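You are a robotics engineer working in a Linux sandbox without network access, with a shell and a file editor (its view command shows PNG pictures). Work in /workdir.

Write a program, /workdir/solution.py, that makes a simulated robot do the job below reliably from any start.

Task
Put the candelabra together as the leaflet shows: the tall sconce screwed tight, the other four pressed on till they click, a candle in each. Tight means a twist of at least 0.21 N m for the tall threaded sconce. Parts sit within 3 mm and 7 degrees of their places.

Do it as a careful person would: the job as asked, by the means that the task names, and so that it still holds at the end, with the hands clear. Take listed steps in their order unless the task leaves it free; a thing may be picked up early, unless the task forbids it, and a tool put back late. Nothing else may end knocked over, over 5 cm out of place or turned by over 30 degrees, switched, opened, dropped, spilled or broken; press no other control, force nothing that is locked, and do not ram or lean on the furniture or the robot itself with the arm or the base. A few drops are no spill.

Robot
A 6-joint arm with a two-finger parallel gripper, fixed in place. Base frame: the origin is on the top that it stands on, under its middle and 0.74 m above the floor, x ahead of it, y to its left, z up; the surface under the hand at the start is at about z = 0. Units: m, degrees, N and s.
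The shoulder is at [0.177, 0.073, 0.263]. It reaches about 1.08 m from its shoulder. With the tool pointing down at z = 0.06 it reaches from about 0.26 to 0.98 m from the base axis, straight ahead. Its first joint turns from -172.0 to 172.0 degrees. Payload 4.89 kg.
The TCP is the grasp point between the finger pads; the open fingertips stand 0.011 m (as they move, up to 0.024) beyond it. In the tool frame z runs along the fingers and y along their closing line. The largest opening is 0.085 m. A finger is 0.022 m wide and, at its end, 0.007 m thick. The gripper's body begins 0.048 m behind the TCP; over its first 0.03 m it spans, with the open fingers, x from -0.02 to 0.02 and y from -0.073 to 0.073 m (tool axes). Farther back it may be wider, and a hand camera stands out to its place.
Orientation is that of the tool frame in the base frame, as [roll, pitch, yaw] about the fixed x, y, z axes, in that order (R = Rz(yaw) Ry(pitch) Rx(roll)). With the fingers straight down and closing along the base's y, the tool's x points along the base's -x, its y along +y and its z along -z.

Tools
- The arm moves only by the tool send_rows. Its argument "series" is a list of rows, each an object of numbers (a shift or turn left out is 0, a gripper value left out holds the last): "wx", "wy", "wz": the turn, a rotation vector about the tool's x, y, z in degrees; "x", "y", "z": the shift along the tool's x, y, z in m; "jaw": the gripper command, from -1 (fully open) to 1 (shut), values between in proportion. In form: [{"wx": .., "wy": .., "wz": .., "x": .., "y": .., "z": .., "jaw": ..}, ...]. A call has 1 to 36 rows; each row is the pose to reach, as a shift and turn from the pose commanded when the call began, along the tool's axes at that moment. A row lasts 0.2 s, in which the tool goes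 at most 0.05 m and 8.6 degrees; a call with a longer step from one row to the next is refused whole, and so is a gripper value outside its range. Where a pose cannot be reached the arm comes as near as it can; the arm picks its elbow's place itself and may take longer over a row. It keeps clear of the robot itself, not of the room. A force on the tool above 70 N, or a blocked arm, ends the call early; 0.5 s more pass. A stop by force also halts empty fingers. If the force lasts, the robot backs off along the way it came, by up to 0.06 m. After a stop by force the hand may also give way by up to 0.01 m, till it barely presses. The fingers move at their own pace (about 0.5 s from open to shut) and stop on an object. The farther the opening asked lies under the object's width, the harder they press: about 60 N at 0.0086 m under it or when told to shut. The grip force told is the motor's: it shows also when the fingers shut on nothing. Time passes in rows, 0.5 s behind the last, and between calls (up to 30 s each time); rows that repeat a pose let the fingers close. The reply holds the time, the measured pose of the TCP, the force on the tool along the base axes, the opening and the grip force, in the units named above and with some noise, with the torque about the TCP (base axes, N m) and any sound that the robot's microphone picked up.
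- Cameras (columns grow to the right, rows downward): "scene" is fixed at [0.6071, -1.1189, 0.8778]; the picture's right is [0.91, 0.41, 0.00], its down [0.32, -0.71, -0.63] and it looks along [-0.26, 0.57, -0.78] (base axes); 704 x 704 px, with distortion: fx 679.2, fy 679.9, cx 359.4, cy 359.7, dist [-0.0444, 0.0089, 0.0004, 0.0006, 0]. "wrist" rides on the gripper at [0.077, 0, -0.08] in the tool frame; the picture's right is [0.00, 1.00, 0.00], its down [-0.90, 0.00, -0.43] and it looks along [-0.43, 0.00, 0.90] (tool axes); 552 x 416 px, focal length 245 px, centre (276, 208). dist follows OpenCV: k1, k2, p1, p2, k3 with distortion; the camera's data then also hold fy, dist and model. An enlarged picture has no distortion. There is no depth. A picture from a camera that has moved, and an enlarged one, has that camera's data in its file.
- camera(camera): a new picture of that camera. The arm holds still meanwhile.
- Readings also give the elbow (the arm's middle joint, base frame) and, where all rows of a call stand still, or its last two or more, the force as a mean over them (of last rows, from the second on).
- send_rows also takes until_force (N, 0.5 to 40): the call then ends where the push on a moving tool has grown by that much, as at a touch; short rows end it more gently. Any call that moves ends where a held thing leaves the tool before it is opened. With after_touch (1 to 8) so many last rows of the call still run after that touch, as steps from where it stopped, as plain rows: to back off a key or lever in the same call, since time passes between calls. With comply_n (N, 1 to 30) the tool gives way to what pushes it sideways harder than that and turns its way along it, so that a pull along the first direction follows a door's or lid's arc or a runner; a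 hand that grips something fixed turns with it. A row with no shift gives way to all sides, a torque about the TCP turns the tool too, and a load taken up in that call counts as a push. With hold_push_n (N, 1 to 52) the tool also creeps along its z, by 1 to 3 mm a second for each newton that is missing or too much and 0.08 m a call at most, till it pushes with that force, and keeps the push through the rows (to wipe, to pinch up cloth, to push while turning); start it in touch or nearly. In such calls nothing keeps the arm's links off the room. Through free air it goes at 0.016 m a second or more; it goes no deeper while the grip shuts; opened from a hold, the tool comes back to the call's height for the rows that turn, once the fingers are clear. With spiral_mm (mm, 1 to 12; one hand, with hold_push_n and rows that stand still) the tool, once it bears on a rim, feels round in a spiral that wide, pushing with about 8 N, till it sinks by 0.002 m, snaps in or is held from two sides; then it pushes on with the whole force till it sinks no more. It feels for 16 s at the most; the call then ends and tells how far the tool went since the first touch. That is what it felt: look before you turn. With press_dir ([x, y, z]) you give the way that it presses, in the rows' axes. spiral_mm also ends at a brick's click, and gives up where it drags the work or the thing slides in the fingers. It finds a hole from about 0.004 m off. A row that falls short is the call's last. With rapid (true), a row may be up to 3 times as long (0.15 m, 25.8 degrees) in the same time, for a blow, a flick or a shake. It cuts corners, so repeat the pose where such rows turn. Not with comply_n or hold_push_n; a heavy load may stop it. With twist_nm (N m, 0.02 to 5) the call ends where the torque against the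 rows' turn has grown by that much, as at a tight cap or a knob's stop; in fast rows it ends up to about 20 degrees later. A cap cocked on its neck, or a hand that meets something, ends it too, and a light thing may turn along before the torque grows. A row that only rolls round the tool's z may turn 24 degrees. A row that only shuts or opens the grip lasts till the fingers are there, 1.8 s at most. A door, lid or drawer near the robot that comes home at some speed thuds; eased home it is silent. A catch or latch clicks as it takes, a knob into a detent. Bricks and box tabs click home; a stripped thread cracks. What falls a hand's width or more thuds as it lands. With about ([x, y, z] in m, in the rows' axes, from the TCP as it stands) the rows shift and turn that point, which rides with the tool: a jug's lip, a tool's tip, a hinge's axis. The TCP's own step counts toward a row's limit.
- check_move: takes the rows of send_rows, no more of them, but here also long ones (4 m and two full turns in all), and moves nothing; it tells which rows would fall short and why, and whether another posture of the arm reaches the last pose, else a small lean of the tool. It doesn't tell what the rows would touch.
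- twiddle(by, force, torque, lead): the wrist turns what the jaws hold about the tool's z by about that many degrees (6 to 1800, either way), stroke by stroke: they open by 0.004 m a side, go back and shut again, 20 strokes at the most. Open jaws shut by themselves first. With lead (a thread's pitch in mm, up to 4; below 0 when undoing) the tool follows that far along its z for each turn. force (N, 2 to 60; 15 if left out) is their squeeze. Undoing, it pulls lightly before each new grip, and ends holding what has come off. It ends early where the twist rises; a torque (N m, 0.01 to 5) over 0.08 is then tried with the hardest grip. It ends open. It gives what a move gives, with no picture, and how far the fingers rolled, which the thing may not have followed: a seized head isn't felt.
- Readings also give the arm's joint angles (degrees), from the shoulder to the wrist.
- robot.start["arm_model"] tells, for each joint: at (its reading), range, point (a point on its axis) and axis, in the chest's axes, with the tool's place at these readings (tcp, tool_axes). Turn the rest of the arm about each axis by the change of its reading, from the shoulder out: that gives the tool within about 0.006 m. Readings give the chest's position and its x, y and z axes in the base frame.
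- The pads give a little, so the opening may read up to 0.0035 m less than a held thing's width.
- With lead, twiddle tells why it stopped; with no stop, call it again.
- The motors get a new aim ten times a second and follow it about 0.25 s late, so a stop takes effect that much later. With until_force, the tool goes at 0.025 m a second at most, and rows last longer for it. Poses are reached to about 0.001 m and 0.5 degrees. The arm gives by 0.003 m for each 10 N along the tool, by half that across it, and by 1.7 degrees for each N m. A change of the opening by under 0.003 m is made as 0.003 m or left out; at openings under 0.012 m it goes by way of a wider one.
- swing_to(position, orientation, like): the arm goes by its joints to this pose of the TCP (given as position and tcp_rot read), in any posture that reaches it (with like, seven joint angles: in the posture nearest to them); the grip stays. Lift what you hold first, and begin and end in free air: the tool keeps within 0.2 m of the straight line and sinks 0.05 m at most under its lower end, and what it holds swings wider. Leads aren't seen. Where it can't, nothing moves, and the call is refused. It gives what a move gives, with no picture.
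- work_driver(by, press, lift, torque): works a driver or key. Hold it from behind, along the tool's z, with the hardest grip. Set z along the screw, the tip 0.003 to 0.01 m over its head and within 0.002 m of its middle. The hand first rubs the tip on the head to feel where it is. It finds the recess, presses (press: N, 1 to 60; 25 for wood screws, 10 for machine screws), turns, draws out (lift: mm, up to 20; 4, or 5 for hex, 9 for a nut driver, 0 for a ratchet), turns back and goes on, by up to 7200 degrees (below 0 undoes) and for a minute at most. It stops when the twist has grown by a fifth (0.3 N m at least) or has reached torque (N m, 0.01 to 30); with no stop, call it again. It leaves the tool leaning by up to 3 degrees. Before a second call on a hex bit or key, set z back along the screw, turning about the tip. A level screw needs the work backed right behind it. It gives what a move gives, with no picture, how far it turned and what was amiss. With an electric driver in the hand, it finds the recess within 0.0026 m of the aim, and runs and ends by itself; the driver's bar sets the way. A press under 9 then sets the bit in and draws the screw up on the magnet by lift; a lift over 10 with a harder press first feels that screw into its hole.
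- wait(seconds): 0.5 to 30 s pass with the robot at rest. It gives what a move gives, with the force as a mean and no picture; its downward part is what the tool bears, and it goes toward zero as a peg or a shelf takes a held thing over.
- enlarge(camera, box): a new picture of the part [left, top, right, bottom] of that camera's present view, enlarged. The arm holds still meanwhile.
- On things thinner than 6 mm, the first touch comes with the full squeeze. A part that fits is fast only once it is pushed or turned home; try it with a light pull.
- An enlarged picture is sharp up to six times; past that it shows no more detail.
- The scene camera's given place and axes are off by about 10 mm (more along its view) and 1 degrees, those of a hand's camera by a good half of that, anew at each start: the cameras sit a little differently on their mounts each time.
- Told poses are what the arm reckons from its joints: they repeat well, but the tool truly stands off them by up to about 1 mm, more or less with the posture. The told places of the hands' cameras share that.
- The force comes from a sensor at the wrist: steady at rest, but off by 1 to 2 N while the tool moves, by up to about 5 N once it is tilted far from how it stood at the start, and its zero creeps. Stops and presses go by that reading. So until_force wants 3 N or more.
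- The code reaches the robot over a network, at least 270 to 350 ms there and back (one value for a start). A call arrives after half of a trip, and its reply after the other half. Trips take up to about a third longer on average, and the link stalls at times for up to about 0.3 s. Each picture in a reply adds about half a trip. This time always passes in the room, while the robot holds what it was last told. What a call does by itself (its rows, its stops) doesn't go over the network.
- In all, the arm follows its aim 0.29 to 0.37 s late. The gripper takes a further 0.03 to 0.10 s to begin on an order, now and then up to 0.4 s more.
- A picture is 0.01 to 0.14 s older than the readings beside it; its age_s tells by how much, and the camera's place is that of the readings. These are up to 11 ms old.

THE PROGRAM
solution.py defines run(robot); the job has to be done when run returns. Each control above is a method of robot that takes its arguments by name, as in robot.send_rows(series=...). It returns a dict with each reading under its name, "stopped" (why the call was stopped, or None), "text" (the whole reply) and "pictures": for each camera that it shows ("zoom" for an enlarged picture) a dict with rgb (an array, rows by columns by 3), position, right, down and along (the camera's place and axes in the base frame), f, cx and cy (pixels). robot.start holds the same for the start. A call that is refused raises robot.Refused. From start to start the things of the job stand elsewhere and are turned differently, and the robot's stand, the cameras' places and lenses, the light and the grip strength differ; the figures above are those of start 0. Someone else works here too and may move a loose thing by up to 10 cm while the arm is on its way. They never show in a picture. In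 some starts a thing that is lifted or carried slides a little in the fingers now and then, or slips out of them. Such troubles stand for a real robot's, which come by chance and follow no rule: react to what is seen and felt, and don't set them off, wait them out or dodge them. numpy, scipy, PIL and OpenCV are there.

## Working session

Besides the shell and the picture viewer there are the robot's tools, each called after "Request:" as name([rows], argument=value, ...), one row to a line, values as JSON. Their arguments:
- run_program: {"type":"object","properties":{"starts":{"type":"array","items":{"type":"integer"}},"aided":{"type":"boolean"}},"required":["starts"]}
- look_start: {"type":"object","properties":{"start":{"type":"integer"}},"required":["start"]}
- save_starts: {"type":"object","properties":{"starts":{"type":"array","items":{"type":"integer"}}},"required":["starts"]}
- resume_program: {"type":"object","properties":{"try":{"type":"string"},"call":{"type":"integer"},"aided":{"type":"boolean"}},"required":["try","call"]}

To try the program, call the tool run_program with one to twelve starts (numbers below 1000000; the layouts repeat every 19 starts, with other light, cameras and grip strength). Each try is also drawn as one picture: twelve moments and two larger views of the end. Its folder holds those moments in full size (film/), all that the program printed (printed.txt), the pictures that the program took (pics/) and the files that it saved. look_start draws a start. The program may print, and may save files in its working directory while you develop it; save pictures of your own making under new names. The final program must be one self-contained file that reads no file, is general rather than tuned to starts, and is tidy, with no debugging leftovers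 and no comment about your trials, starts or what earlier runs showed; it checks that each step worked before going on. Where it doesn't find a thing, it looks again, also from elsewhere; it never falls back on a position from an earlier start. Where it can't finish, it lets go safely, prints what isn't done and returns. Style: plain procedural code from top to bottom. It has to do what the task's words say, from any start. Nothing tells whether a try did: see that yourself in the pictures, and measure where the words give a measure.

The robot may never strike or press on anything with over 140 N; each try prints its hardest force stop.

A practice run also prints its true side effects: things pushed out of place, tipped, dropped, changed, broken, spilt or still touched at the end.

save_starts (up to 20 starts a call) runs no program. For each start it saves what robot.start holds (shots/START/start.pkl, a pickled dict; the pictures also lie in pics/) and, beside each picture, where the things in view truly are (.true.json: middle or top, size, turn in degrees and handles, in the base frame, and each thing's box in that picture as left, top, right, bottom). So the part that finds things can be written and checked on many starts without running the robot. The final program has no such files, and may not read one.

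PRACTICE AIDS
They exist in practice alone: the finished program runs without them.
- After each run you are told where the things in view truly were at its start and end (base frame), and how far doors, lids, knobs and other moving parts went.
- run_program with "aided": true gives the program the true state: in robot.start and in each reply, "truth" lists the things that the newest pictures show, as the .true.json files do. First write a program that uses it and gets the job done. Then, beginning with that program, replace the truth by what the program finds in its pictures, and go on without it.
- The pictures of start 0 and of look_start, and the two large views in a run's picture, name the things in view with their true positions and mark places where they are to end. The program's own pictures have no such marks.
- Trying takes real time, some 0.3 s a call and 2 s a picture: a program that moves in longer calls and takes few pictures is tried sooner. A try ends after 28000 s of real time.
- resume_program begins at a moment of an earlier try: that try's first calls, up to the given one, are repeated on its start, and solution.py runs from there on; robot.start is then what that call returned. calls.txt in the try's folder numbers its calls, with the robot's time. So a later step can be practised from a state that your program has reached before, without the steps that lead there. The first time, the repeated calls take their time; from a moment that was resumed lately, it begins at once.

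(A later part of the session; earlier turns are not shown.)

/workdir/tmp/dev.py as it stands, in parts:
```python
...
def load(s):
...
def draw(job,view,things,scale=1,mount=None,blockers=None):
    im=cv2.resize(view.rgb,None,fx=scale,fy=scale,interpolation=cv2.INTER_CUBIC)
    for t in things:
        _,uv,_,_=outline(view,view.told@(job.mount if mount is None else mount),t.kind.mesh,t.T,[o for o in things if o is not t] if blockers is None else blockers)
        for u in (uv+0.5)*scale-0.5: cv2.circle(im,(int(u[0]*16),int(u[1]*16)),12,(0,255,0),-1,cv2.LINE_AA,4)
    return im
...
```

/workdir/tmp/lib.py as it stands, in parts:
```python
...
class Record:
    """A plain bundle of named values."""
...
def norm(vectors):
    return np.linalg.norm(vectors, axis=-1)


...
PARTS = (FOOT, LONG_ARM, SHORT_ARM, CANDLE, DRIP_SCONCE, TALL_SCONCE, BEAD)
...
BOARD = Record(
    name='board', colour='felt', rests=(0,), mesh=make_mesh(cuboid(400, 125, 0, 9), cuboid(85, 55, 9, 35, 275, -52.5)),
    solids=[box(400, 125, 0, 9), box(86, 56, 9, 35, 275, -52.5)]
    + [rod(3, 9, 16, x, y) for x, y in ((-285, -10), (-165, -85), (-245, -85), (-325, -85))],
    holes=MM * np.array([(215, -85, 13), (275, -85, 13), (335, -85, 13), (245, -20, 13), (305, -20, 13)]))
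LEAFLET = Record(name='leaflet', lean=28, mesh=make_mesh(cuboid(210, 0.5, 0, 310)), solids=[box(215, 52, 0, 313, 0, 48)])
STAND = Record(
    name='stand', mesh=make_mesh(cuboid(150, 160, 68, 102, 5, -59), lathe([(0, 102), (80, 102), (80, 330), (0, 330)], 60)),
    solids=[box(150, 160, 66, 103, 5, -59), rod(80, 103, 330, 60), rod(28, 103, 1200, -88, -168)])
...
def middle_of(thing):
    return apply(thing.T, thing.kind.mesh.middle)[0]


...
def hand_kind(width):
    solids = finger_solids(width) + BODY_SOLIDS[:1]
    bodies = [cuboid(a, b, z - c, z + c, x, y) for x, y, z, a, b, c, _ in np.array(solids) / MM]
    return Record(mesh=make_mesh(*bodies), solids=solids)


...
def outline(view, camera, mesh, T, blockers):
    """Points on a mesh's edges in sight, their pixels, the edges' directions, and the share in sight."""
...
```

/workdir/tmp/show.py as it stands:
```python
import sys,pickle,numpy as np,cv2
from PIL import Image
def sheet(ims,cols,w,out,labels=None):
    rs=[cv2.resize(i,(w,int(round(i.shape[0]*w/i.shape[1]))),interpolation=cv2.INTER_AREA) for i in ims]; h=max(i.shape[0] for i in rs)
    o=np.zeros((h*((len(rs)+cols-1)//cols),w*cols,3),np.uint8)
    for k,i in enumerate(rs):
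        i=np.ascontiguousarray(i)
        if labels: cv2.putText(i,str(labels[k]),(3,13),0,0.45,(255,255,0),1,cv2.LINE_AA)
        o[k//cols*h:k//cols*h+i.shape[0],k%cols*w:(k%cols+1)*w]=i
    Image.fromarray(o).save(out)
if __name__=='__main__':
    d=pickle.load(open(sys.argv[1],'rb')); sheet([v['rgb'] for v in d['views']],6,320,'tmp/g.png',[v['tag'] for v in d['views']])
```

Request:
run_program(starts=[8], aided=true)

```text
start 8: the program ran to its end; ended at 2115 s after 855 calls; force stops 0; side effects: none; picture: runs/022_start8/film.png
truly, at the start (base frame, m): iron candelabra foot middle [0.313, -0.535, 0.069], turned 7.0 degrees; long cross arm middle [0.191, -0.782, 0.018], turned -102.0 degrees; short red candle middle [0.38, -0.335, 0.068], turned 90.0 degrees; short red candle middle [0.38, -0.275, 0.068], turned 90.0 degrees; short cross arm middle [0.22, -0.315, 0.018], turned 90.0 degrees; short red candle middle [0.38, -0.215, 0.068], turned 90.0 degrees; short red candle middle [0.315, -0.305, 0.068], turned 90.0 degrees; oak spacer bead middle [0.312, -0.693, 0.025], turned -58.0 degrees; short red candle middle [0.315, -0.245, 0.068], turned 90.0 degrees; drip sconce middle [0.31, -0.872, 0.026], turned 114.0 degrees; drip sconce middle [0.311, -0.794, 0.026], turned -142.0 degrees; drip sconce middle [0.562, -0.805, 0.017], turned -48.0 degrees; drip sconce middle [0.389, -0.678, 0.026], turned 90.0 degrees; tall threaded sconce middle [0.411, -0.378, 0.024], turned 172.0 degrees; candelabra leaflet middle [0.02, -0.603, 0.133], turned 91.0 degrees; blue felt board middle [0.295, -0.55, 0.018], turned 90.0 degrees
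truly, at the end (base frame, m): iron candelabra foot middle [0.318, -0.539, 0.069], turned -1.0 degrees; long cross arm middle [0.318, -0.539, 0.073], turned 179.0 degrees; short red candle middle [0.38, -0.335, 0.068], turned 90.0 degrees; short red candle middle [0.38, -0.275, 0.068], turned 90.0 degrees; short cross arm middle [0.318, -0.539, 0.115], turned 88.0 degrees; short red candle middle [0.38, -0.215, 0.068], turned 90.0 degrees; short red candle middle [0.315, -0.305, 0.068], turned 90.0 degrees; oak spacer bead middle [0.318, -0.539, 0.091], turned -60.0 degrees; short red candle middle [0.315, -0.245, 0.068], turned 90.0 degrees; drip sconce middle [0.559, -0.121, 0.017], turned -165.0 degrees; drip sconce middle [0.541, -0.261, 0.017], turned -96.0 degrees; drip sconce middle [0.539, -0.66, 0.017], turned -30.0 degrees; drip sconce middle [0.54, -0.399, 0.017], turned 120.0 degrees; tall threaded sconce middle [0.318, -0.539, 0.138], turned 38.0 degrees
Trying again: no long arm was found.
Trying again: no long arm was found.
Trying again: the tall sconce does not sit right.
Trying again: the short arm is not where it was.
Trying again: the fingers did not close on the drip sconce as they should.
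Trying again: the short arm is not where it was.
Trying again: the short arm is not where it was.
Trying again: the short arm is not where it was.
Trying again: the short arm is not where it was.
Trying again: the drip sconce slipped out of the fingers.
Trying again: the short arm is not where it was.
Giving up: too many mishaps.
Not fitted: drip sconce, drip sconce, drip sconce, drip sconce, candle, candle, candle, candle, candle.
time 2114 calls 855 cpu 217
```

```bash
cd /workdir; ls runs/022_start8 | head -30; grep '^#' runs/022_start8/trace.txt | cut -c1-260
```

```text
calls.txt
check1.pkl
check2.pkl
check3.pkl
check4.pkl
check5.pkl
film
film.png
notes.pkl
pics
printed.txt
solution.py
trace.txt
# 0 [15] 28s survey board at [ 294.1 -550.6   18.5] tilt 0.0 yaw 89.9 m0.79 s0.32 [('stand', [5.0, -59.0, 199.0], 0), ('board', [294.0, -551.0, 18.0], 0), ('leaflet', [40.0, -604.0, 138.0], 28), ('candle', [379.0, -336.0, 66.0], 0), ('candle', [379.0, -276.0, 
# 1 [20] 48s locate foot at [ 312.7 -535.3   70.2] tilt 0.1 yaw 7.5 m0.62 s1.00 20 err [-0.3 -0.3  1.2] ttilt 0 tyaw 7.0
# 2 [39] 97s foot foot at [ 312.8 -535.3   69.5] tilt 0.1 yaw 6.2 m0.65 s0.55 [-3.7 -8.3  7.4] err [-0.2 -0.3  0.5] ttilt 0 tyaw 7.0
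# 3 [39] 97s place foot at [ 312.8 -535.3   69.5] tilt 0.1 yaw 6.2 m0.00 s0.00 True
## checkpoint 1 after call 39, 97 s, cpu 16
# 4 [44] 111s locate short arm at [ 219.7 -315.5   18.5] tilt 0.5 yaw -90.0 m0.79 s1.00 2 err [-0.3 -0.5  0.5] ttilt 0 tyaw 90.0
# 5 [102] 249s foot foot at [ 312.8 -535.3   69.6] tilt 0.1 yaw 6.5 m0.69 s0.59 [-3.3 -8.3  7.3] err [-0.2 -0.3  0.6] ttilt 0 tyaw 7.0
# 6 [109] 269s locate short arm at [ 219.7 -315.4   18.8] tilt 0.7 yaw -90.1 m0.77 s1.00 2 err [-0.3 -0.4  0.8] ttilt 0 tyaw 90.0
# 7 [167] 408s foot foot at [ 312.8 -535.4   70.1] tilt 0.1 yaw 6.8 m0.69 s0.62 [-3.3 -8.   7.1] err [-0.2 -0.4  1.1] ttilt 0 tyaw 7.0
# 8 [173] 427s locate short arm at [ 219.7 -315.2   19.4] tilt 1.4 yaw -90.1 m0.75 s1.00 2 err [-0.3 -0.2  1.4] ttilt 0 tyaw 90.0
# 9 [209] 506s locate long arm at [ 190.6 -782.1   21.3] tilt 0.4 yaw 77.5 m0.84 s1.00 2 err [-0.4 -0.1  3.3] ttilt 0 tyaw -102.0
# 10 [216] 521s second long arm at [ 190.9 -781.6   21.1] tilt 0.4 yaw -102.6 m0.62 s0.86 [ 0.3  0.5 -0.3] err [-0.1  0.4  3.1] ttilt 0 tyaw -102.0
# 11 [227] 545s second foot at [ 312.8 -535.1   70.2] tilt 0.1 yaw 6.8 m0.91 s0.33 [-0.   0.3  0.1] err [-0.2 -0.1  1.2] ttilt 0 tyaw 7.0
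# 12 [228] 545s grasp long arm at [ 313.7 -535.6  197.3] tilt 0.6 yaw -173.4 m0.74 s0.67 [np.float64(0.74), np.float64(0.78), array([-0.1,  0.1, -1.6])] err [0.7 0.4 2.3] ttilt 0 tyaw -173.0
# 13 [238] 567s lower long arm at [ 313.2 -535.3   75.3] tilt 0.1 yaw -172.9 m0.00 s0.00 [True, np.float64(0.6), np.float64(0.6)]
# 14 [241] 573s second long arm at [ 312.8 -535.4   74.8] tilt 0.5 yaw -172.9 m0.70 s0.78 [-0.5 -0.1  0.1] err [-0.2 -0.4  0.8] ttilt 0 tyaw -173.0
# 15 [241] 573s seated long arm at [ 312.8 -535.4   74.8] tilt 0.5 yaw -172.9 m0.00 s0.00 [np.float64(0.3), np.float64(0.1), np.float64(0.4)]
## checkpoint 2 after call 241, 573 s, cpu 67
# 16 [247] 585s locate bead at [ 311.9 -693.1   26.6] tilt 0.9 yaw 1.6 m0.71 s1.00 20 err [-0.1 -0.1  1.6] ttilt 0 tyaw -58.0
# 17 [252] 594s second bead at [ 311.6 -692.9   27.4] tilt 0.2 yaw -60.0 m0.66 s1.00 [-0.3  0.2  0.7] err [-0.4  0.1  2.4] ttilt 0 tyaw -58.0
# 18 [263] 616s second foot at [ 312.7 -535.2   70.2] tilt 0.1 yaw 6.8 m0.79 s0.79 [-0.1 -0.1  0. ] err [-0.3 -0.2  1.2] ttilt 0 tyaw 7.0
# 19 [264] 616s grasp bead at [ 312.7 -534.5  206.1] tilt 0.3 yaw -53.2 m0.71 s0.99 [np.float64(0.71), np.float64(0.75), array([-0.5,  0.4, -0.2])] err [-1.3  0.5  2.1] ttilt 0 tyaw -51.0
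# 20 [274] 636s lower bead at [ 312.8 -535.   130.3] tilt 0.2 yaw -53.3 m0.00 s0.00 [True, np.float64(0.1), np.float64(38.1)]
# 21 [276] 649s lower bead at [ 311.8 -534.7   93.2] tilt 0.6 yaw -53.7 m0.00 s0.00 [True, np.float64(0.8), np.float64(1.0)]
# 22 [279] 655s second bead at [ 311.7 -534.3   94.5] tilt 0.1 yaw -53.7 m0.77 s0.85 [-0.2  0.4  2.3] err [-1.3  0.7  3.5] ttilt 0 tyaw -51.0
# 23 [279] 655s seated bead at [ 311.7 -534.3   94.5] tilt 0.1 yaw -53.7 m0.00 s0.00 [np.float64(1.4), np.float64(2.3), np.float64(0.0)]
## checkpoint 3 after call 279, 655 s, cpu 70
# 24 [283] 665s locate short arm at [ 219.6 -315.3   19.7] tilt 2.2 yaw -90.1 m0.73 s1.00 20 err [-0.4 -0.3  1.7] ttilt 0 tyaw 90.0
# 25 [290] 681s second short arm at [ 219.6 -315.2   19.4] tilt 2.2 yaw -90.3 m0.62 s0.94 [ 0.   0.2 -0.3] err [-0.4 -0.2  1.4] ttilt 0 tyaw 90.0
# 26 [300] 703s second foot at [ 312.8 -535.2   70.3] tilt 0.1 yaw 6.8 m0.92 s0.25 [ 0.2 -0.   0.1] err [-0.2 -0.2  1.3] ttilt 0 tyaw 7.0
# 27 [301] 703s grasp short arm at [ 312.2 -534.6  198.4] tilt 0.4 yaw -83.1 m0.70 s0.97 [np.float64(0.7), np.float64(0.71), array([-0.1,  0.7, -0.2])] err [0.2 0.4 1.4] ttilt 2 tyaw 97.0
# 28 [307] 716s lower short arm at [ 313.  -535.3  117.9] tilt 0.4 yaw -83.6 m0.00 s0.00 [True, np.float64(0.2), np.float64(1.2)]
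# 29 [310] 722s second short arm at [ 313.2 -536.1  116.3] tilt 0.3 yaw -83.6 m0.65 s0.90 [ 0.1 -0.8 -0.4] err [ 0.2 -1.1  0.3] ttilt 0 tyaw 96.0
# 30 [310] 722s seated short arm at [ 313.2 -536.1  116.3] tilt 0.3 yaw -83.6 m0.00 s0.00 [np.float64(1.1), np.float64(-0.4), np.float64(0.3)]
## checkpoint 4 after call 310, 722 s, cpu 74
# 31 [318] 746s locate tall sconce at [ 411.4 -374.7   24.2] tilt 90.4 yaw -105.7 m0.75 s0.99 20 err [0.4 0.3 1.2] ttilt 90 tyaw 83.0
# 32 [325] 760s second tall sconce at [ 414.3 -375.    25. ] tilt 90.5 yaw -6.7 m0.61 s1.00 [ 2.9 -0.2  0.8] err [3.3 0.  2. ] ttilt 90 tyaw 83.0
# 33 [340] 798s locate tall sconce at [ 517.7 -339.6   22.3] tilt 0.8 yaw -3.9 m0.61 s1.00 20 err [-0.3  0.4  1.3] ttilt 0 tyaw -15.0
# 34 [343] 803s second tall sconce at [ 517.3 -339.7   23.5] tilt 0.0 yaw -15.0 m0.55 s1.00 [-0.4 -0.2  1.1] err [-0.7  0.3  2.5] ttilt 0 tyaw -15.0
# 35 [360] 837s second foot at [ 312.6 -535.2   70.3] tilt 0.1 yaw 6.8 m0.80 s0.51 [-0.2  0.   0.1] err [-0.4 -0.2  1.3] ttilt 0 tyaw 7.0
# 36 [361] 837s grasp tall sconce at [ 313.  -537.1  212.5] tilt 0.4 yaw 81.9 m0.74 s0.99 [np.float64(0.67), np.float64(0.74), array([-0.8, -1.7,  1.6])] err [-1.  -2.1  3.5] ttilt 0 tyaw 82.0
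# 37 [368] 852s lower tall sconce at [ 312.8 -536.7  149.5] tilt 0.6 yaw 82.0 m0.00 s0.00 [True, np.float64(1.9), np.float64(10.2)]
# 38 [370] 871s lower tall sconce at [ 313.  -536.4  146.4] tilt 0.1 yaw 82.0 m0.00 s0.00 [True, np.float64(1.4), np.float64(7.1)]
# 39 [385] 1006s second tall sconce at [ 317.5 -537.5  142.5] tilt 0.7 yaw -89.8 m0.79 s1.00 [-0.3  2.3  3.2] err [-0.5  1.5  4.5] ttilt 0 tyaw 44.0
# 40 [385] 1006s seated tall sconce at [ 317.5 -537.5  142.5] tilt 0.7 yaw -89.8 m0.00 s0.00 [np.float64(5.5), np.float64(3.2), np.float64(0.6)]
# 41 [389] 1014s locate tall sconce at [ 317.4 -539.7  139.4] tilt 0.6 yaw -89.3 m0.65 s1.00 20 err [-0.6 -0.7  1.4] ttilt 0 tyaw 44.0
# 42 [389] 1014s seated tall sconce at [ 317.4 -539.7  139.4] tilt 0.0 yaw 0.0 m0.00 s0.00 [np.float64(6.7), np.float64(0.1), np.float64(0.1)]
# 43 [412] 1066s foot foot at [ 317.9 -539.6   69.5] tilt 0.4 yaw 15.6 m0.64 s0.16 [-2.8 -8.2  7.5] err [-0.1 -0.6  0.5] ttilt 0 tyaw -1.0
# 44 [418] 1084s locate tall sconce at [ 317.6 -538.9  138.8] tilt 1.8 yaw 0.8 m0.61 s1.00 20 err [-0.4  0.1  0.8] ttilt 0 tyaw 44.0
# 45 [425] 1096s second tall sconce at [ 317.8 -538.6  140.3] tilt 0.1 yaw -105.0 m0.59 s1.00 [0.2 0.3 1.4] err [-0.2  0.4  2.3] ttilt 0 tyaw 44.0
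# 46 [434] 1113s lower tall sconce at [ 318.1 -539.   140. ] tilt 0.4 yaw -105.0 m0.00 s0.00 [True, np.float64(0.7), np.float64(1.5)]
# 47 [446] 1144s second tall sconce at [ 318.6 -538.1  142.1] tilt 0.6 yaw -125.5 m0.79 s1.00 [0.4 1.2 3.6] err [0.6 0.9 4.1] ttilt 0 tyaw 38.0
# 48 [446] 1144s seated tall sconce at [ 318.6 -538.1  142.1] tilt 0.6 yaw -125.5 m0.00 s0.00 [np.float64(1.3), np.float64(3.6), np.float64(0.3)]
# 49 [450] 1151s locate tall sconce at [ 317.5 -539.4  138.9] tilt 0.2 yaw -124.7 m0.64 s1.00 10 err [-0.5 -0.4  0.9] ttilt 0 tyaw 38.0
# 50 [450] 1151s seated tall sconce at [ 317.5 -539.4  138.9] tilt 0.0 yaw 0.0 m0.00 s0.00 [np.float64(0.7), np.float64(0.4), np.float64(0.4)]
## checkpoint 5 after call 450, 1151 s, cpu 96
# 51 [454] 1162s locate drip sconce at [ 389.  -678.3   26.1] tilt 0.1 yaw -0.2 m0.77 s1.00 2 err [-0.  -0.3  0.1] ttilt 0 tyaw 90.0
# 52 [461] 1173s second drip sconce at [ 389.2 -677.9   27.2] tilt 0.1 yaw -105.0 m0.74 s1.00 [0.2 0.4 1.1] err [0.2 0.1 1.2] ttilt 0 tyaw 90.0
# 53 [472] 1196s second short arm at [ 318.9 -540.4  115.5] tilt 0.3 yaw -74.1 m0.03 s0.30 [ 0.3  0.1 -0. ] err [ 0.9 -1.4  0.5] ttilt 0 tyaw 88.0
# 54 [476] 1203s grasp drip sconce at [ 349.3 -554.   378. ] tilt 0.3 yaw -99.8 m0.75 s0.87 [np.float64(0.75), np.float64(0.77), array([-0.1,  0. ,  0. ])] err [0.3 1.  2. ] ttilt 0 tyaw 95.0
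# 55 [505] 1272s foot foot at [ 317.6 -539.7   70. ] tilt 0.1 yaw 14.6 m0.57 s0.41 [-3.  -8.6  6.9] err [-0.4 -0.7  1. ] ttilt 0 tyaw -1.0
# 56 [511] 1290s locate drip sconce at [ 310.5 -794.3   26.2] tilt 0.2 yaw 2.5 m0.77 s1.00 2 err [-0.5 -0.3  0.2] ttilt 0 tyaw -142.0
# 57 [515] 1296s second drip sconce at [ 310.7 -794.1   27. ] tilt 0.1 yaw -45.0 m0.77 s1.00 [0.2 0.2 0.9] err [-0.3 -0.1  1. ] ttilt 0 tyaw -142.0
# 58 [547] 1367s foot foot at [ 317.4 -539.6   69.9] tilt 0.1 yaw -28.1 m0.56 s0.41 [-3.5 -8.9  7. ] err [-0.6 -0.6  0.9] ttilt 0 tyaw -1.0
# 59 [553] 1384s locate drip sconce at [ 361.9 -793.3   25.6] tilt 0.3 yaw 1.8 m0.74 s1.00 20 err [-0.1 -0.3 -0.4] ttilt 0 tyaw -140.0
# 60 [556] 1390s second drip sconce at [ 361.7 -793.4   26.7] tilt 0.1 yaw -15.0 m0.73 s1.00 [-0.2 -0.1  1.1] err [-0.3 -0.4  0.7] ttilt 0 tyaw -140.0
# 61 [570] 1417s second short arm at [ 315.9 -540.9  115.9] tilt 0.4 yaw -118.8 m0.05 s0.41 [-1.1 -0.4 -0. ] err [-2.1 -1.9  0.9] ttilt 0 tyaw 88.0
# 62 [574] 1425s grasp drip sconce at [ 223.4 -586.6  378.6] tilt 0.4 yaw -20.0 m0.72 s0.88 [np.float64(0.72), np.float64(0.73), array([-0.3,  0.2,  0.6])] err [-0.6  0.4  1.6] ttilt 0 tyaw -145.0
# 63 [603] 1501s foot foot at [ 317.3 -539.7   69.6] tilt 0.1 yaw -21.4 m0.54 s0.36 [-1.5 -9.8  7. ] err [-0.7 -0.7  0.6] ttilt 0 tyaw -1.0
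# 64 [609] 1520s locate drip sconce at [ 539.5 -399.3   15.9] tilt 1.1 yaw -71.0 m0.55 s1.00 20 err [-0.5 -0.3 -1.1] ttilt 0 tyaw 120.0
# 65 [616] 1542s locate drip sconce at [ 309.6 -872.2   24.6] tilt 2.1 yaw -0.6 m0.60 s1.00 20 err [-0.4 -0.2 -1.4] ttilt 0 tyaw 114.0
# 66 [623] 1555s second drip sconce at [ 310.4 -872.7   26.2] tilt 0.1 yaw -165.0 m0.64 s1.00 [ 0.8 -0.6  1.6] err [ 0.4 -0.7  0.2] ttilt 0 tyaw 114.0
# 67 [639] 1586s second short arm at [ 317.2 -540.9  115.7] tilt 0.4 yaw -111.4 m0.03 s0.34 [ 0.3 -0.1 -0. ] err [-0.8 -1.9  0.7] ttilt 0 tyaw 88.0
# 68 [643] 1593s grasp drip sconce at [ 337.9 -571.4  378.4] tilt 1.0 yaw -140.2 m0.75 s0.83 [np.float64(0.68), np.float64(0.75), array([2.3, 0.5, 1. ])] err [1.9 0.6 2.4] ttilt 0 tyaw 140.0
# 69 [673] 1668s foot foot at [ 317.5 -539.8   70.2] tilt 0.1 yaw -50.6 m0.57 s0.41 [-1.3 -8.   6.7] err [-0.5 -0.8  1.2] ttilt 0 tyaw -1.0
# 70 [679] 1688s locate drip sconce at [ 540.4 -260.3   18. ] tilt 1.2 yaw 28.2 m0.61 s1.00 20 err [-0.6 -0.3  1. ] ttilt 0 tyaw -95.0
# 71 [686] 1701s second drip sconce at [ 540.4 -260.    18.5] tilt 0.1 yaw 0.0 m0.72 s1.00 [0.  0.4 0.5] err [-0.6  0.   1.5] ttilt 0 tyaw -95.0
# 72 [700] 1731s second short arm at [ 316.7 -540.6  116.2] tilt 0.2 yaw -141.1 m0.05 s0.41 [-0.1  0.1 -0. ] err [-1.3 -1.6  1.2] ttilt 0 tyaw 88.0
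# 73 [704] 1738s grasp drip sconce at [ 211.6 -548.3  377.4] tilt 0.6 yaw -39.7 m0.73 s0.84 [np.float64(0.73), np.float64(0.73), array([ 0.3,  0.9, -0.2])] err [-0.4  0.7  2.4] ttilt 0 tyaw -136.0
# 74 [736] 1818s foot foot at [ 317.4 -539.9   69.2] tilt 0.2 yaw -44.6 m0.48 s0.32 [ -3.  -11.8   7.4] err [-0.6 -0.9  0.2] ttilt 0 tyaw -1.0
# 75 [742] 1838s locate drip sconce at [ 562.1 -806.1   14. ] tilt 0.8 yaw -3.2 m0.64 s1.00 20 err [ 0.1 -1.1 -3. ] ttilt 0 tyaw -48.0
# 76 [749] 1850s second drip sconce at [ 561.4 -805.2   15.4] tilt 0.2 yaw -60.0 m0.68 s1.00 [-0.6  1.   1.4] err [-0.6 -0.2 -1.6] ttilt 0 tyaw -48.0
# 77 [766] 1892s locate drip sconce at [ 540.9 -658.9   13.8] tilt 0.4 yaw 43.2 m0.61 s1.00 20 err [-0.1  0.1 -3.2] ttilt 0 tyaw 57.0
# 78 [773] 1905s second drip sconce at [ 540.8 -658.2   15.4] tilt 0.0 yaw -75.0 m0.68 s1.00 [-0.1  0.8  1.6] err [-0.2  0.8 -1.6] ttilt 0 tyaw 57.0
# 79 [780] 1922s second short arm at [ 316.8 -541.   115.3] tilt 0.2 yaw -134.6 m0.02 s0.34 [ 0.1 -0.1  0. ] err [-1.2 -2.   0.3] ttilt 0 tyaw 88.0
# 80 [784] 1930s grasp drip sconce at [ 252.2 -533.6  380. ] tilt 0.3 yaw -80.2 m0.79 s0.84 [np.float64(0.7), np.float64(0.79), array([-1. ,  1.9,  2.3])] err [-0.8  2.4  1. ] ttilt 1 tyaw 52.0
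# 81 [817] 2012s foot foot at [ 317.5 -539.7   69.5] tilt 0.1 yaw -11.9 m0.53 s0.39 [-2.9 -9.5  7.2] err [-0.5 -0.7  0.5] ttilt 0 tyaw -1.0
# 82 [827] 2045s locate drip sconce at [ 218.4 -764.1   25.3] tilt 0.2 yaw 3.4 m0.72 s1.00 20 err [-0.6 -0.1 -0.7] ttilt 0 tyaw -30.0
# 83 [831] 2054s second drip sconce at [ 219.  -764.2   26.3] tilt 0.1 yaw -165.0 m0.69 s1.00 [ 0.6 -0.1  1. ] err [-0.  -0.2  0.3] ttilt 0 tyaw -30.0
# 84 [845] 2082s second short arm at [ 319.1 -539.9  115.6] tilt 0.3 yaw -100.0 m0.06 s0.37 [ 1.6  0.7 -0. ] err [ 1.1 -0.9  0.6] ttilt 0 tyaw 88.0
# 85 [849] 2089s grasp drip sconce at [ 359.4 -593.9  378.4] tilt 0.2 yaw -160.0 m0.76 s0.84 [np.float64(0.76), np.float64(0.77), array([0.7, 0.4, 0.1])] err [1.4 0.1 1.4] ttilt 0 tyaw -25.0
```

View /workdir/runs/022_start8/film.png

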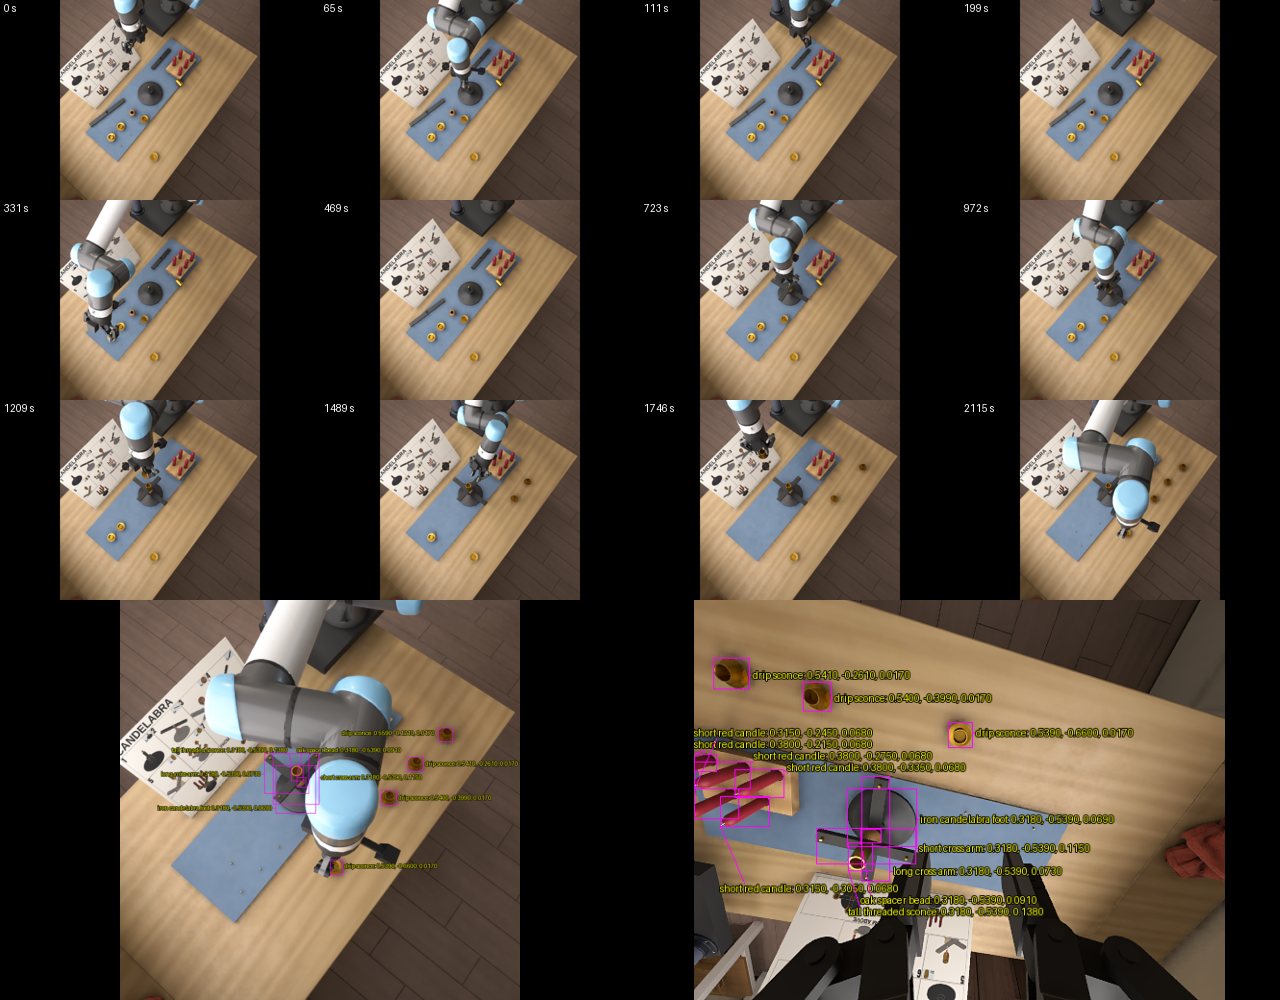

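```bash
cd /workdir && awk '$1>=217 && $1<=241 || $1>=264 && $1<=279 || $1>=361 && $1<=385 || $1>=433 && $1<=446' runs/022_start8/trace.txt | cut -c1-250; grep '^# 0 ' runs/022_start8/trace.txt
```

```text
 217  523.1 send n3   -> p[ 190.5 -781.7  114. ] r[179.6   0.   77.4] f[0.8 0.3 1.3] t[0.0, 0.14, -0.01] w32.5 g0  
 218  527.9 send n19 {'until_force': 6}  -> p[ 190.1 -781.3   39.1] r[179.3  -0.4  77.4] f[0.8 0.5 1.1] t[-0.05, 0.11, 0.02] w32.5 g0  
 219  529.4 send n3   -> p[ 190.6 -781.8   39.2] r[179.6   0.   77.4] f[0.6 0.4 0.8] t[-0.01, 0.08, 0.02] w32.5 g0  
 220  530.7 send n1  jaw1.00 -> p[ 190.6 -781.8   39.3] r[179.6   0.   77.4] f[0.8 0.6 1.4] t[0.17, 0.09, 0.06] w23.9 g53  
 221  535.4 send n19 {'until_force': 9}  -> p[ 191.3 -781.4  114.6] r[179.6   0.   77.4] f[ 1.   0.8 -1. ] t[-0.08, 0.17, -0.01] w23.9 g54  
 222  539.0 send n13   -> p[ 313.7 -535.4  216. ] r[-179.8    0.2    6.6] f[ 0.6  0.  -0.6] t[0.02, 0.06, -0.01] w23.9 g54  
 223  540.6 send n3   -> p[ 312.7 -536.3  216.4] r[179.8  -0.1   6.7] f[ 1.   0.3 -0.6] t[-0.01, 0.13, 0.0] w23.9 g53  
 224  542.0 send n3   -> p[ 312.9 -534.8  216.8] r[179.8  -0.1   6.7] f[ 1.   0.  -0.7] t[0.04, 0.13, 0.0] w23.9 g54  
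 225  543.6 send n3   -> p[ 311.9 -535.5  216.1] r[-179.7    0.2    6.7] f[ 1.   0.3 -0.9] t[-0.02, 0.16, 0.02] w23.9 g54  
 226  545.1 send n3   -> p[ 313.9 -535.5  216.9] r[179.6   0.3   6.7] f[ 0.4  0.3 -0.7] t[-0.04, 0.06, 0.01] w23.9 g53  
 229  547.6 send n3   -> p[ 312.2 -535.3  218.5] r[179.8  -0.1   6.7] f[ 0.8  0.5 -1. ] t[-0.06, 0.12, -0.02] w23.9 g53  
 230  549.2 send n3   -> p[ 313.  -534.7  218.1] r[-179.9   -0.5    7.2] f[ 0.7  0.4 -0.8] t[-0.05, 0.11, -0.01] w23.9 g54  
 231  550.7 send n3   -> p[ 312.4 -535.2  218.2] r[-179.7    0.1    6.6] f[ 0.9  0.6 -0.9] t[-0.08, 0.13, 0.0] w23.9 g54  
 232  552.2 send n3   -> p[ 313.7 -535.2  218.5] r[179.8  -0.2   6.7] f[ 0.8  0.7 -0.9] t[-0.07, 0.12, 0.01] w23.9 g54  
 233  555.9 send n14 {'until_force': 4}  -> p[ 312.3 -535.3  166.1] r[179.6   0.2   7.2] f[ 0.9  0.6 -0.3] t[-0.06, 0.11, 0.01] w23.9 g54  
 234  557.4 send n3   -> p[ 313.4 -534.8  166.3] r[179.9  -0.2   6.6] f[ 0.6  0.5 -0.7] t[-0.02, 0.06, 0.01] w23.9 g53  
 235  558.9 send n3   -> p[ 312.4 -535.5  166.2] r[-179.6    0.1    6.7] f[ 0.8  0.8 -1.1] t[-0.09, 0.1, 0.01] w23.9 g54  
 236  560.4 send n3   -> p[ 312.4 -535.4  166.7] r[179.9  -0.2   6.7] f[ 0.5  0.7 -1.1] t[-0.08, 0.07, 0.01] w23.9 g54  
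 237  562.0 send n3   -> p[ 313.2 -534.9  166.4] r[179.9  -0.2   7.2] f[ 0.6  0.6 -1. ] t[-0.06, 0.08, 0.02] w23.9 g54  
 238  566.9 send n20 {'until_force': 4}  -> p[ 313.3 -535.4   94.9] r[179.9  -0.2   7.2] f[1.  0.5 1.7] t[-0.08, 0.14, 0.04] w23.9 g54  stopped in row 20: the force on the tool changed by as much as was ask
 239  568.1 send n1  jaw0.25 -> p[ 313.3 -535.3   94.8] r[179.9  -0.2   7.2] f[1.  0.6 1.2] t[-0.09, 0.14, 0.04] w31.7 g0  
 240  572.9 send n19 {'until_force': 10}  -> p[ 313.1 -534.7  170.2] r[179.9  -0.2   7.2] f[0.6 0.4 0.3] t[-0.02, 0.09, 0.0] w31.7 g0  
 265  619.0 send n3   -> p[ 312.5 -535.7  221.3] r[-179.8    0.4  126.7] f[0.8 0.1 0.8] t[0.02, 0.12, 0.0] w38.0 g54  
 266  620.5 send n3   -> p[ 313.9 -535.5  222.2] r[-179.8    0.4  126.7] f[0.7 0.5 0.8] t[-0.06, 0.08, 0.01] w38.0 g54  
 267  622.0 send n3   -> p[ 313.4 -534.9  221.2] r[-179.8   -0.1  126.7] f[0.9 0.2 0.8] t[0.01, 0.14, 0.0] w38.0 g54  
 268  623.5 send n3   -> p[ 313.  -536.3  222. ] r[-179.8    0.4  127.2] f[0.9 0.4 0.6] t[-0.04, 0.13, 0.02] w38.0 g54  
 269  627.2 send n14 {'until_force': 4}  -> p[ 312.9 -534.9  169.5] r[-179.8    0.3  126.7] f[1.1 0.6 1.1] t[-0.05, 0.15, 0.01] w38.0 g54  
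 270  628.7 send n3   -> p[ 313.5 -535.5  169.5] r[-179.8   -0.2  126.7] f[0.9 0.6 1.3] t[-0.06, 0.14, 0.01] w38.0 g54  
 271  630.3 send n3   -> p[ 312.5 -536.4  170.4] r[-179.8    0.3  126.7] f[1.1 0.5 1.1] t[-0.08, 0.17, 0.01] w38.0 g54  
 272  631.8 send n3   -> p[ 312.7 -534.8  169.4] r[-179.8    0.3  126.7] f[0.9 0.2 0.8] t[-0.01, 0.14, 0.03] w38.0 g54  
 273  633.3 send n3   -> p[ 313.4 -535.3  169.2] r[-179.8    0.3  126.7] f[1.1 0.1 1.5] t[0.01, 0.16, 0.01] w38.0 g54  
 274  635.8 send n17 {'until_force': 4}  -> p[ 313.2 -535.3  145.8] r[-179.8    0.3  126.7] f[0.9 0.6 1. ] t[-0.07, 0.14, 0.0] w38.0 g54  stopped in row 8: the force on the tool changed by as much as was aske
 275  647.7 send n4 {'hold_push_n': 8, 'spiral_mm': 3, 'press_dir': [0.01, 0.0, 1.0]}  -> p[ 312.1 -535.   108.7] r[179.8   0.7 126.3] f[-1.4  2.3  5.3] t[-0.01, 0.17, 0.01] w38.0 g53  stopped in row 4: it sank and bears again, or is held from two si
 276  649.0 send n2 {'until_force': 4}  -> p[ 312.1 -535.   108.7] r[179.8   0.7 126.3] f[1.3 0.  1.3] t[0.04, 0.15, 0.0] w38.0 g54  stopped in row 2: the force on the tool changed by as much as was aske
 277  650.3 send n1  jaw-0.07 -> p[ 312.1 -535.   108.6] r[179.8   0.7 126.3] f[1.1 0.3 0.9] t[0.0, 0.13, 0.0] w45.5 g0  
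 278  655.0 send n19 {'until_force': 10}  -> p[ 311.2 -534.8  183.3] r[179.8   0.7 126.3] f[1.3 0.6 0.6] t[-0.06, 0.2, 0.0] w45.5 g0  
 362  840.0 send n3   -> p[ 313.3 -533.2  228.9] r[179.9  -0.4 -98.2] f[ 1.9 -0.2 -0.9] t[0.04, 0.25, 0.01] w28.9 g54  
 363  843.6 send n13 {'until_force': 4}  -> p[ 312.5 -533.   177.1] r[179.9  -0.4 -98.2] f[ 1.5 -0.3 -0.5] t[0.05, 0.22, 0.01] w28.9 g54  
 364  845.2 send n3   -> p[ 314.3 -533.3  176.7] r[179.9  -0.4 -98.2] f[ 1.8  0.4 -0.7] t[-0.04, 0.24, -0.01] w28.9 g54  
 365  846.7 send n3   -> p[ 314.2 -532.9  177.3] r[-179.7   -0.7  -98.7] f[ 1.4  0.2 -0.6] t[0.0, 0.18, -0.01] w28.9 g54  
 366  848.2 send n3   -> p[ 312.7 -533.1  176.2] r[179.8  -0.5 -98.1] f[ 1.7 -0.1 -0.4] t[0.05, 0.23, 0.0] w28.9 g54  
 367  849.7 send n3   -> p[ 314.4 -533.2  176.9] r[-179.8   -0.9  -98. ] f[ 1.4 -0.2 -1.1] t[0.04, 0.19, -0.01] w28.9 g53  
 368  851.5 send n7 {'until_force': 4}  -> p[ 313.6 -534.7  167.1] r[-179.9   -1.   -98.1] f[ 0.7 -1.3 -0.6] t[-0.1, 0.32, 0.01] w28.9 g54  stopped in row 5: the force on the tool changed by as much as was aske
 369  869.6 send n4 {'hold_push_n': 8, 'spiral_mm': 3, 'press_dir': [-0.02, 0.0, 1.0]}  -> p[ 313.7 -534.9  163.9] r[-179.9   -0.1  -98.1] f[ 1.4 -1.2  6. ] t[0.21, 0.48, 0.01] w28.9 g54  
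 370  870.9 send n4 {'until_force': 4}  -> p[ 313.8 -534.6  164. ] r[180.   -0.4 -98.1] f[-3.1  0.6  1.7] t[0.12, 0.34, -0.01] w28.9 g54  stopped in row 2: the force on the tool changed by as much as was aske
 371  878.9 send n35 {'hold_push_n': 4, 'twist_nm': 0.3}  -> p[ 316.9 -539.1  163.4] r[179.7  -1.6 -17.9] f[11.4 -9.5  1.4] t[-0.14, 0.1, -0.01] w28.9 g54  
 372  881.0 send n1  jaw0.15 -> p[ 317.7 -539.7  162.9] r[179.8  -1.6 -18. ] f[ 1.8 -0.4  0.2] t[0.07, 0.23, -0.02] w35.9 g0  
 373  882.5 send n3   -> p[ 314.5 -537.4  163.8] r[-179.7   -0.8  -18. ] f[ 1.6 -0.2  0.3] t[0.04, 0.22, 0.0] w35.9 g0  
 374  884.1 send n3   -> p[ 318.1 -539.7  164.6] r[179.7  -0.9 -18. ] f[ 1.8 -0.1 -0.1] t[0.03, 0.26, 0.0] w35.9 g0  
 375  885.7 send n3   -> p[ 319.4 -539.7  165.3] r[179.4  -1.3 -18. ] f[ 1.5 -0.1 -0.2] t[0.0, 0.22, 0.01] w35.9 g0  
 376  887.2 send n3   -> p[ 318.8 -540.3  164.6] r[179.4  -1.3 -17.5] f[ 1.8 -0.1 -0.1] t[0.02, 0.25, 0.0] w35.9 g0  
 377  915.3 twid n1 {'by': 360, 'force': 30, 'torque': 0.42, 'lead': 1.25}  -> p[ 317.9 -539.4  164.7] r[179.2  -1.2 -17.5] f[ 2.  -0.2  0.3] t[0.03, 0.26, -0.03] w43.9 g0  
 378  943.4 twid n1 {'by': 360, 'force': 30, 'torque': 0.42, 'lead': 1.25}  -> p[ 317.8 -539.3  163.1] r[179.   -1.  -17.6] f[ 1.7 -0.7  0.5] t[0.13, 0.29, 0.0] w43.9 g0  
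 379  971.6 twid n1 {'by': 360, 'force': 30, 'torque': 0.42, 'lead': 1.25}  -> p[ 317.6 -539.1  162.2] r[178.5  -0.7 -17.4] f[ 1.7 -0.3  0.4] t[0.05, 0.21, -0.02] w43.9 g0  
 380  996.4 twid n1 {'by': 360, 'force': 30, 'torque': 0.42, 'lead': 1.25}  -> p[ 317.9 -539.3  161.5] r[-179.8    1.6   90.4] f[ 1.5 -0.2  0.4] t[0.06, 0.2, -0.01] w43.7 g0  the twist at the wrist rose to the torque asked for
 381  998.3 send n1  jaw1.00 -> p[ 317.9 -539.3  161.7] r[-179.8    1.6   90.3] f[ 1.5 -0.2  0.7] t[-0.02, 0.17, 0.1] w28.1 g53  
 382 1000.0 send n30 {'twist_nm': 0.4}  -> p[ 317.9 -539.5  161.7] r[-179.9    1.5   89.5] f[ 1.2 -0.2  0.3] t[-0.01, 0.13, -0.18] w28.1 g54  stopped in row 4: the torque grew by the amount asked; the commanded p
 383 1001.3 send n1  jaw0.15 -> p[ 317.9 -539.4  161.7] r[-179.9    1.6   90. ] f[ 1.4 -0.2  0.3] t[0.05, 0.19, -0.01] w36.4 g0  
 384 1006.0 send n19 {'until_force': 10}  -> p[ 317.9 -537.4  236.5] r[-179.9    1.5   90. ] f[ 1.4 -0.3 -0.2] t[0.05, 0.2, -0.01] w36.4 g0  
 433 1111.6 send n1  jaw1.00 -> p[ 318.1 -539.1  159.2] r[-180.    -0.4   75. ] f[ 0.5 -0.1  1. ] t[-0.03, -0.06, -0.01] w28.9 g54  
 434 1112.9 send n2 {'until_force': 4}  -> p[ 318.1 -539.1  159.2] r[-180.    -0.4   75. ] f[ 1.1 -0.7  0.9] t[0.09, -0.15, -0.1] w28.9 g54  stopped in row 2: the force on the tool changed by as much as was aske
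 435 1114.1 send n17 {'hold_push_n': 4, 'twist_nm': 0.3}  -> p[ 317.9 -539.7  159. ] r[179.9  -0.4  72.8] f[ 0.6 -2.9  0.4] t[0.06, 0.19, -0.29] w28.9 g54  stopped in row 2: the torque grew by the amount asked; the commanded p
 436 1115.4 send n1  jaw0.15 -> p[ 318.1 -538.9  159.5] r[179.9  -0.4  73.4] f[ 1.1 -1.1  0.3] t[0.14, 0.21, 0.01] w35.9 g0  
 437 1117.0 send n3   -> p[ 317.3 -539.7  159.3] r[179.9  -0.4  72.9] f[ 1.3 -0.6  0.4] t[0.09, 0.16, -0.01] w35.9 g0  
 438 1118.5 send n3   -> p[ 318.8 -539.4  158.2] r[179.9  -0.4  72.9] f[ 1.4 -0.6  0.8] t[0.09, 0.2, 0.01] w35.9 g0  
 439 1120.0 send n3   -> p[ 318.  -540.2  159.3] r[179.9  -0.4  72.9] f[ 1.2 -0.1  0.5] t[0.03, 0.18, 0.01] w35.9 g0  
 440 1121.5 send n3   -> p[ 317.5 -539.2  159.2] r[179.9  -0.4  72.9] f[ 1.7 -0.9  0.5] t[0.14, 0.24, -0.01] w35.9 g0  
 441 1134.0 twid n1 {'by': 360, 'force': 30, 'torque': 0.42, 'lead': 1.25}  -> p[ 318.2 -539.4  158.9] r[-179.9   -0.4   54.6] f[ 1.3 -0.7  0.6] t[0.09, 0.2, -0.01] w43.7 g0  the twist at the wrist rose to the torque asked for
 442 1135.9 send n1  jaw1.00 -> p[ 318.1 -539.4  159. ] r[-179.9   -0.4   54.5] f[ 1.2 -0.6  0.9] t[-0.02, 0.34, 0.01] w28.1 g54  
 443 1137.7 send n30 {'twist_nm': 0.4}  -> p[ 318.1 -539.3  159. ] r[-180.    -0.5   53.7] f[ 1.4 -1.4  0.6] t[0.02, 0.18, -0.05] w28.1 g54  stopped in row 4: the torque grew by the amount asked; the commanded p
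 444 1139.0 send n1  jaw0.15 -> p[ 318.2 -539.3  159. ] r[-180.    -0.5   53.7] f[ 1.2 -0.7  0.5] t[0.09, 0.17, -0.01] w36.4 g0  
 445 1143.7 send n19 {'until_force': 10}  -> p[ 317.9 -539.9  233.7] r[-180.    -0.4   53.7] f[ 1.  -0.6  0.1] t[0.08, 0.15, -0.02] w36.4 g0  
# 0 [15] 28s survey board at [ 294.1 -550.6   18.5] tilt 0.0 yaw 89.9 m0.79 s0.32 [('stand', [5.0, -59.0, 199.0], 0), ('board', [294.0, -551.0, 18.0], 0), ('leaflet', [40.0, -604.0, 138.0], 28), ('candle', [379.0, -336.0, 66.0], 0), ('candle', [379.0, -276.0, 66.0], 0), ('candle', [379.0, -216.0, 66.0], 0), ('candle', [314.0, -306.0, 66.0], 0), ('candle', [314.0, -246.0, 66.0], 0), ('drip sconce', [309.0, -792.0, 26.0], 179), ('drip sconce', [308.0, -869.0, 26.0], 179), ('foot', [312.0, -535.0, 71.0], 0), ('tall sconce', [411.0, -378.0, 23.0], 90), ('drip sconce', [389.0, -680.0, 25.0], 1), ('bead', [311.0, -694.0, 26.0], 2), ('short arm', [219.0, -316.0, 17.0], 0), ('drip sconce', [562.0, -807.0, 16.0], 1)]
```

```bash
cd /workdir && cat > tmp/nv.py <<'EOF'
from dev import *
import lib
def notes(run): return pickle.load(open(glob.glob(f'/workdir/runs/{run}*/notes.pkl')[0] if '/' not in run else run,'rb'))
KINDS={k.name:k for k in (*PARTS,BOARD,LEAFLET,STAND)}
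def nview(v):
    rgb=cv2.imdecode(v['png'],-1)
    return Record(rgb=rgb,told=v['told'],hand=Record(kind=hand_kind(v['width']),T=v['tool']),f=v['f'],centre=v['centre'],smooth=cv2.GaussianBlur(rgb.astype(np.float32),(0,0),0.9))
def njob(n):
    job=Record(things=[Record(kind=KINDS[k],T=T.copy(),parent=None) for k,T in n['things']],mount=n['mount'],balance=n['balance'],held=None,foot=None,lost_at=[],tried_at=[],views=[nview(v) for v in n['views']])
    job.found=Record(kind=KINDS[n['kind']],T=n['T'],parent=None)
    same=[t for t in job.things if t.kind is job.found.kind]
    job.thing=min(same,key=lambda t:norm(middle_of(t)-middle_of(job.found))) if same else None
    return job
if __name__=='__main__':
    N=notes(sys.argv[1]); ims=[]; labs=[]
    for a in sys.argv[4:]:
        k,_,sel=a.partition(':'); n=N[int(k)]; job=njob(n)
        for i,v in enumerate(job.views):
            if sel and str(i) not in sel: continue
            others=[t for t in job.things if t is not job.thing]
            im=draw(job,v,[t for t in others if t.kind is not STAND] if n['tag'] in('survey','foot') else [],1,blockers=None)
            for u in outline(v,v.told@job.mount,job.found.kind.mesh,job.found.T,others)[1]: cv2.circle(im,(int(u[0]*16),int(u[1]*16)),12,(255,0,255),-1,cv2.LINE_AA,4)
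            ims.append(im); labs.append('%s.%d %s'%(k,i,n['tag']))
    sheet(ims,int(sys.argv[2]),int(sys.argv[3]),'tmp/g.png',labs)
EOF
python3 tmp/nv.py 022_start8 3 460 0:0123456 43:04
```

```text
(no output)
```

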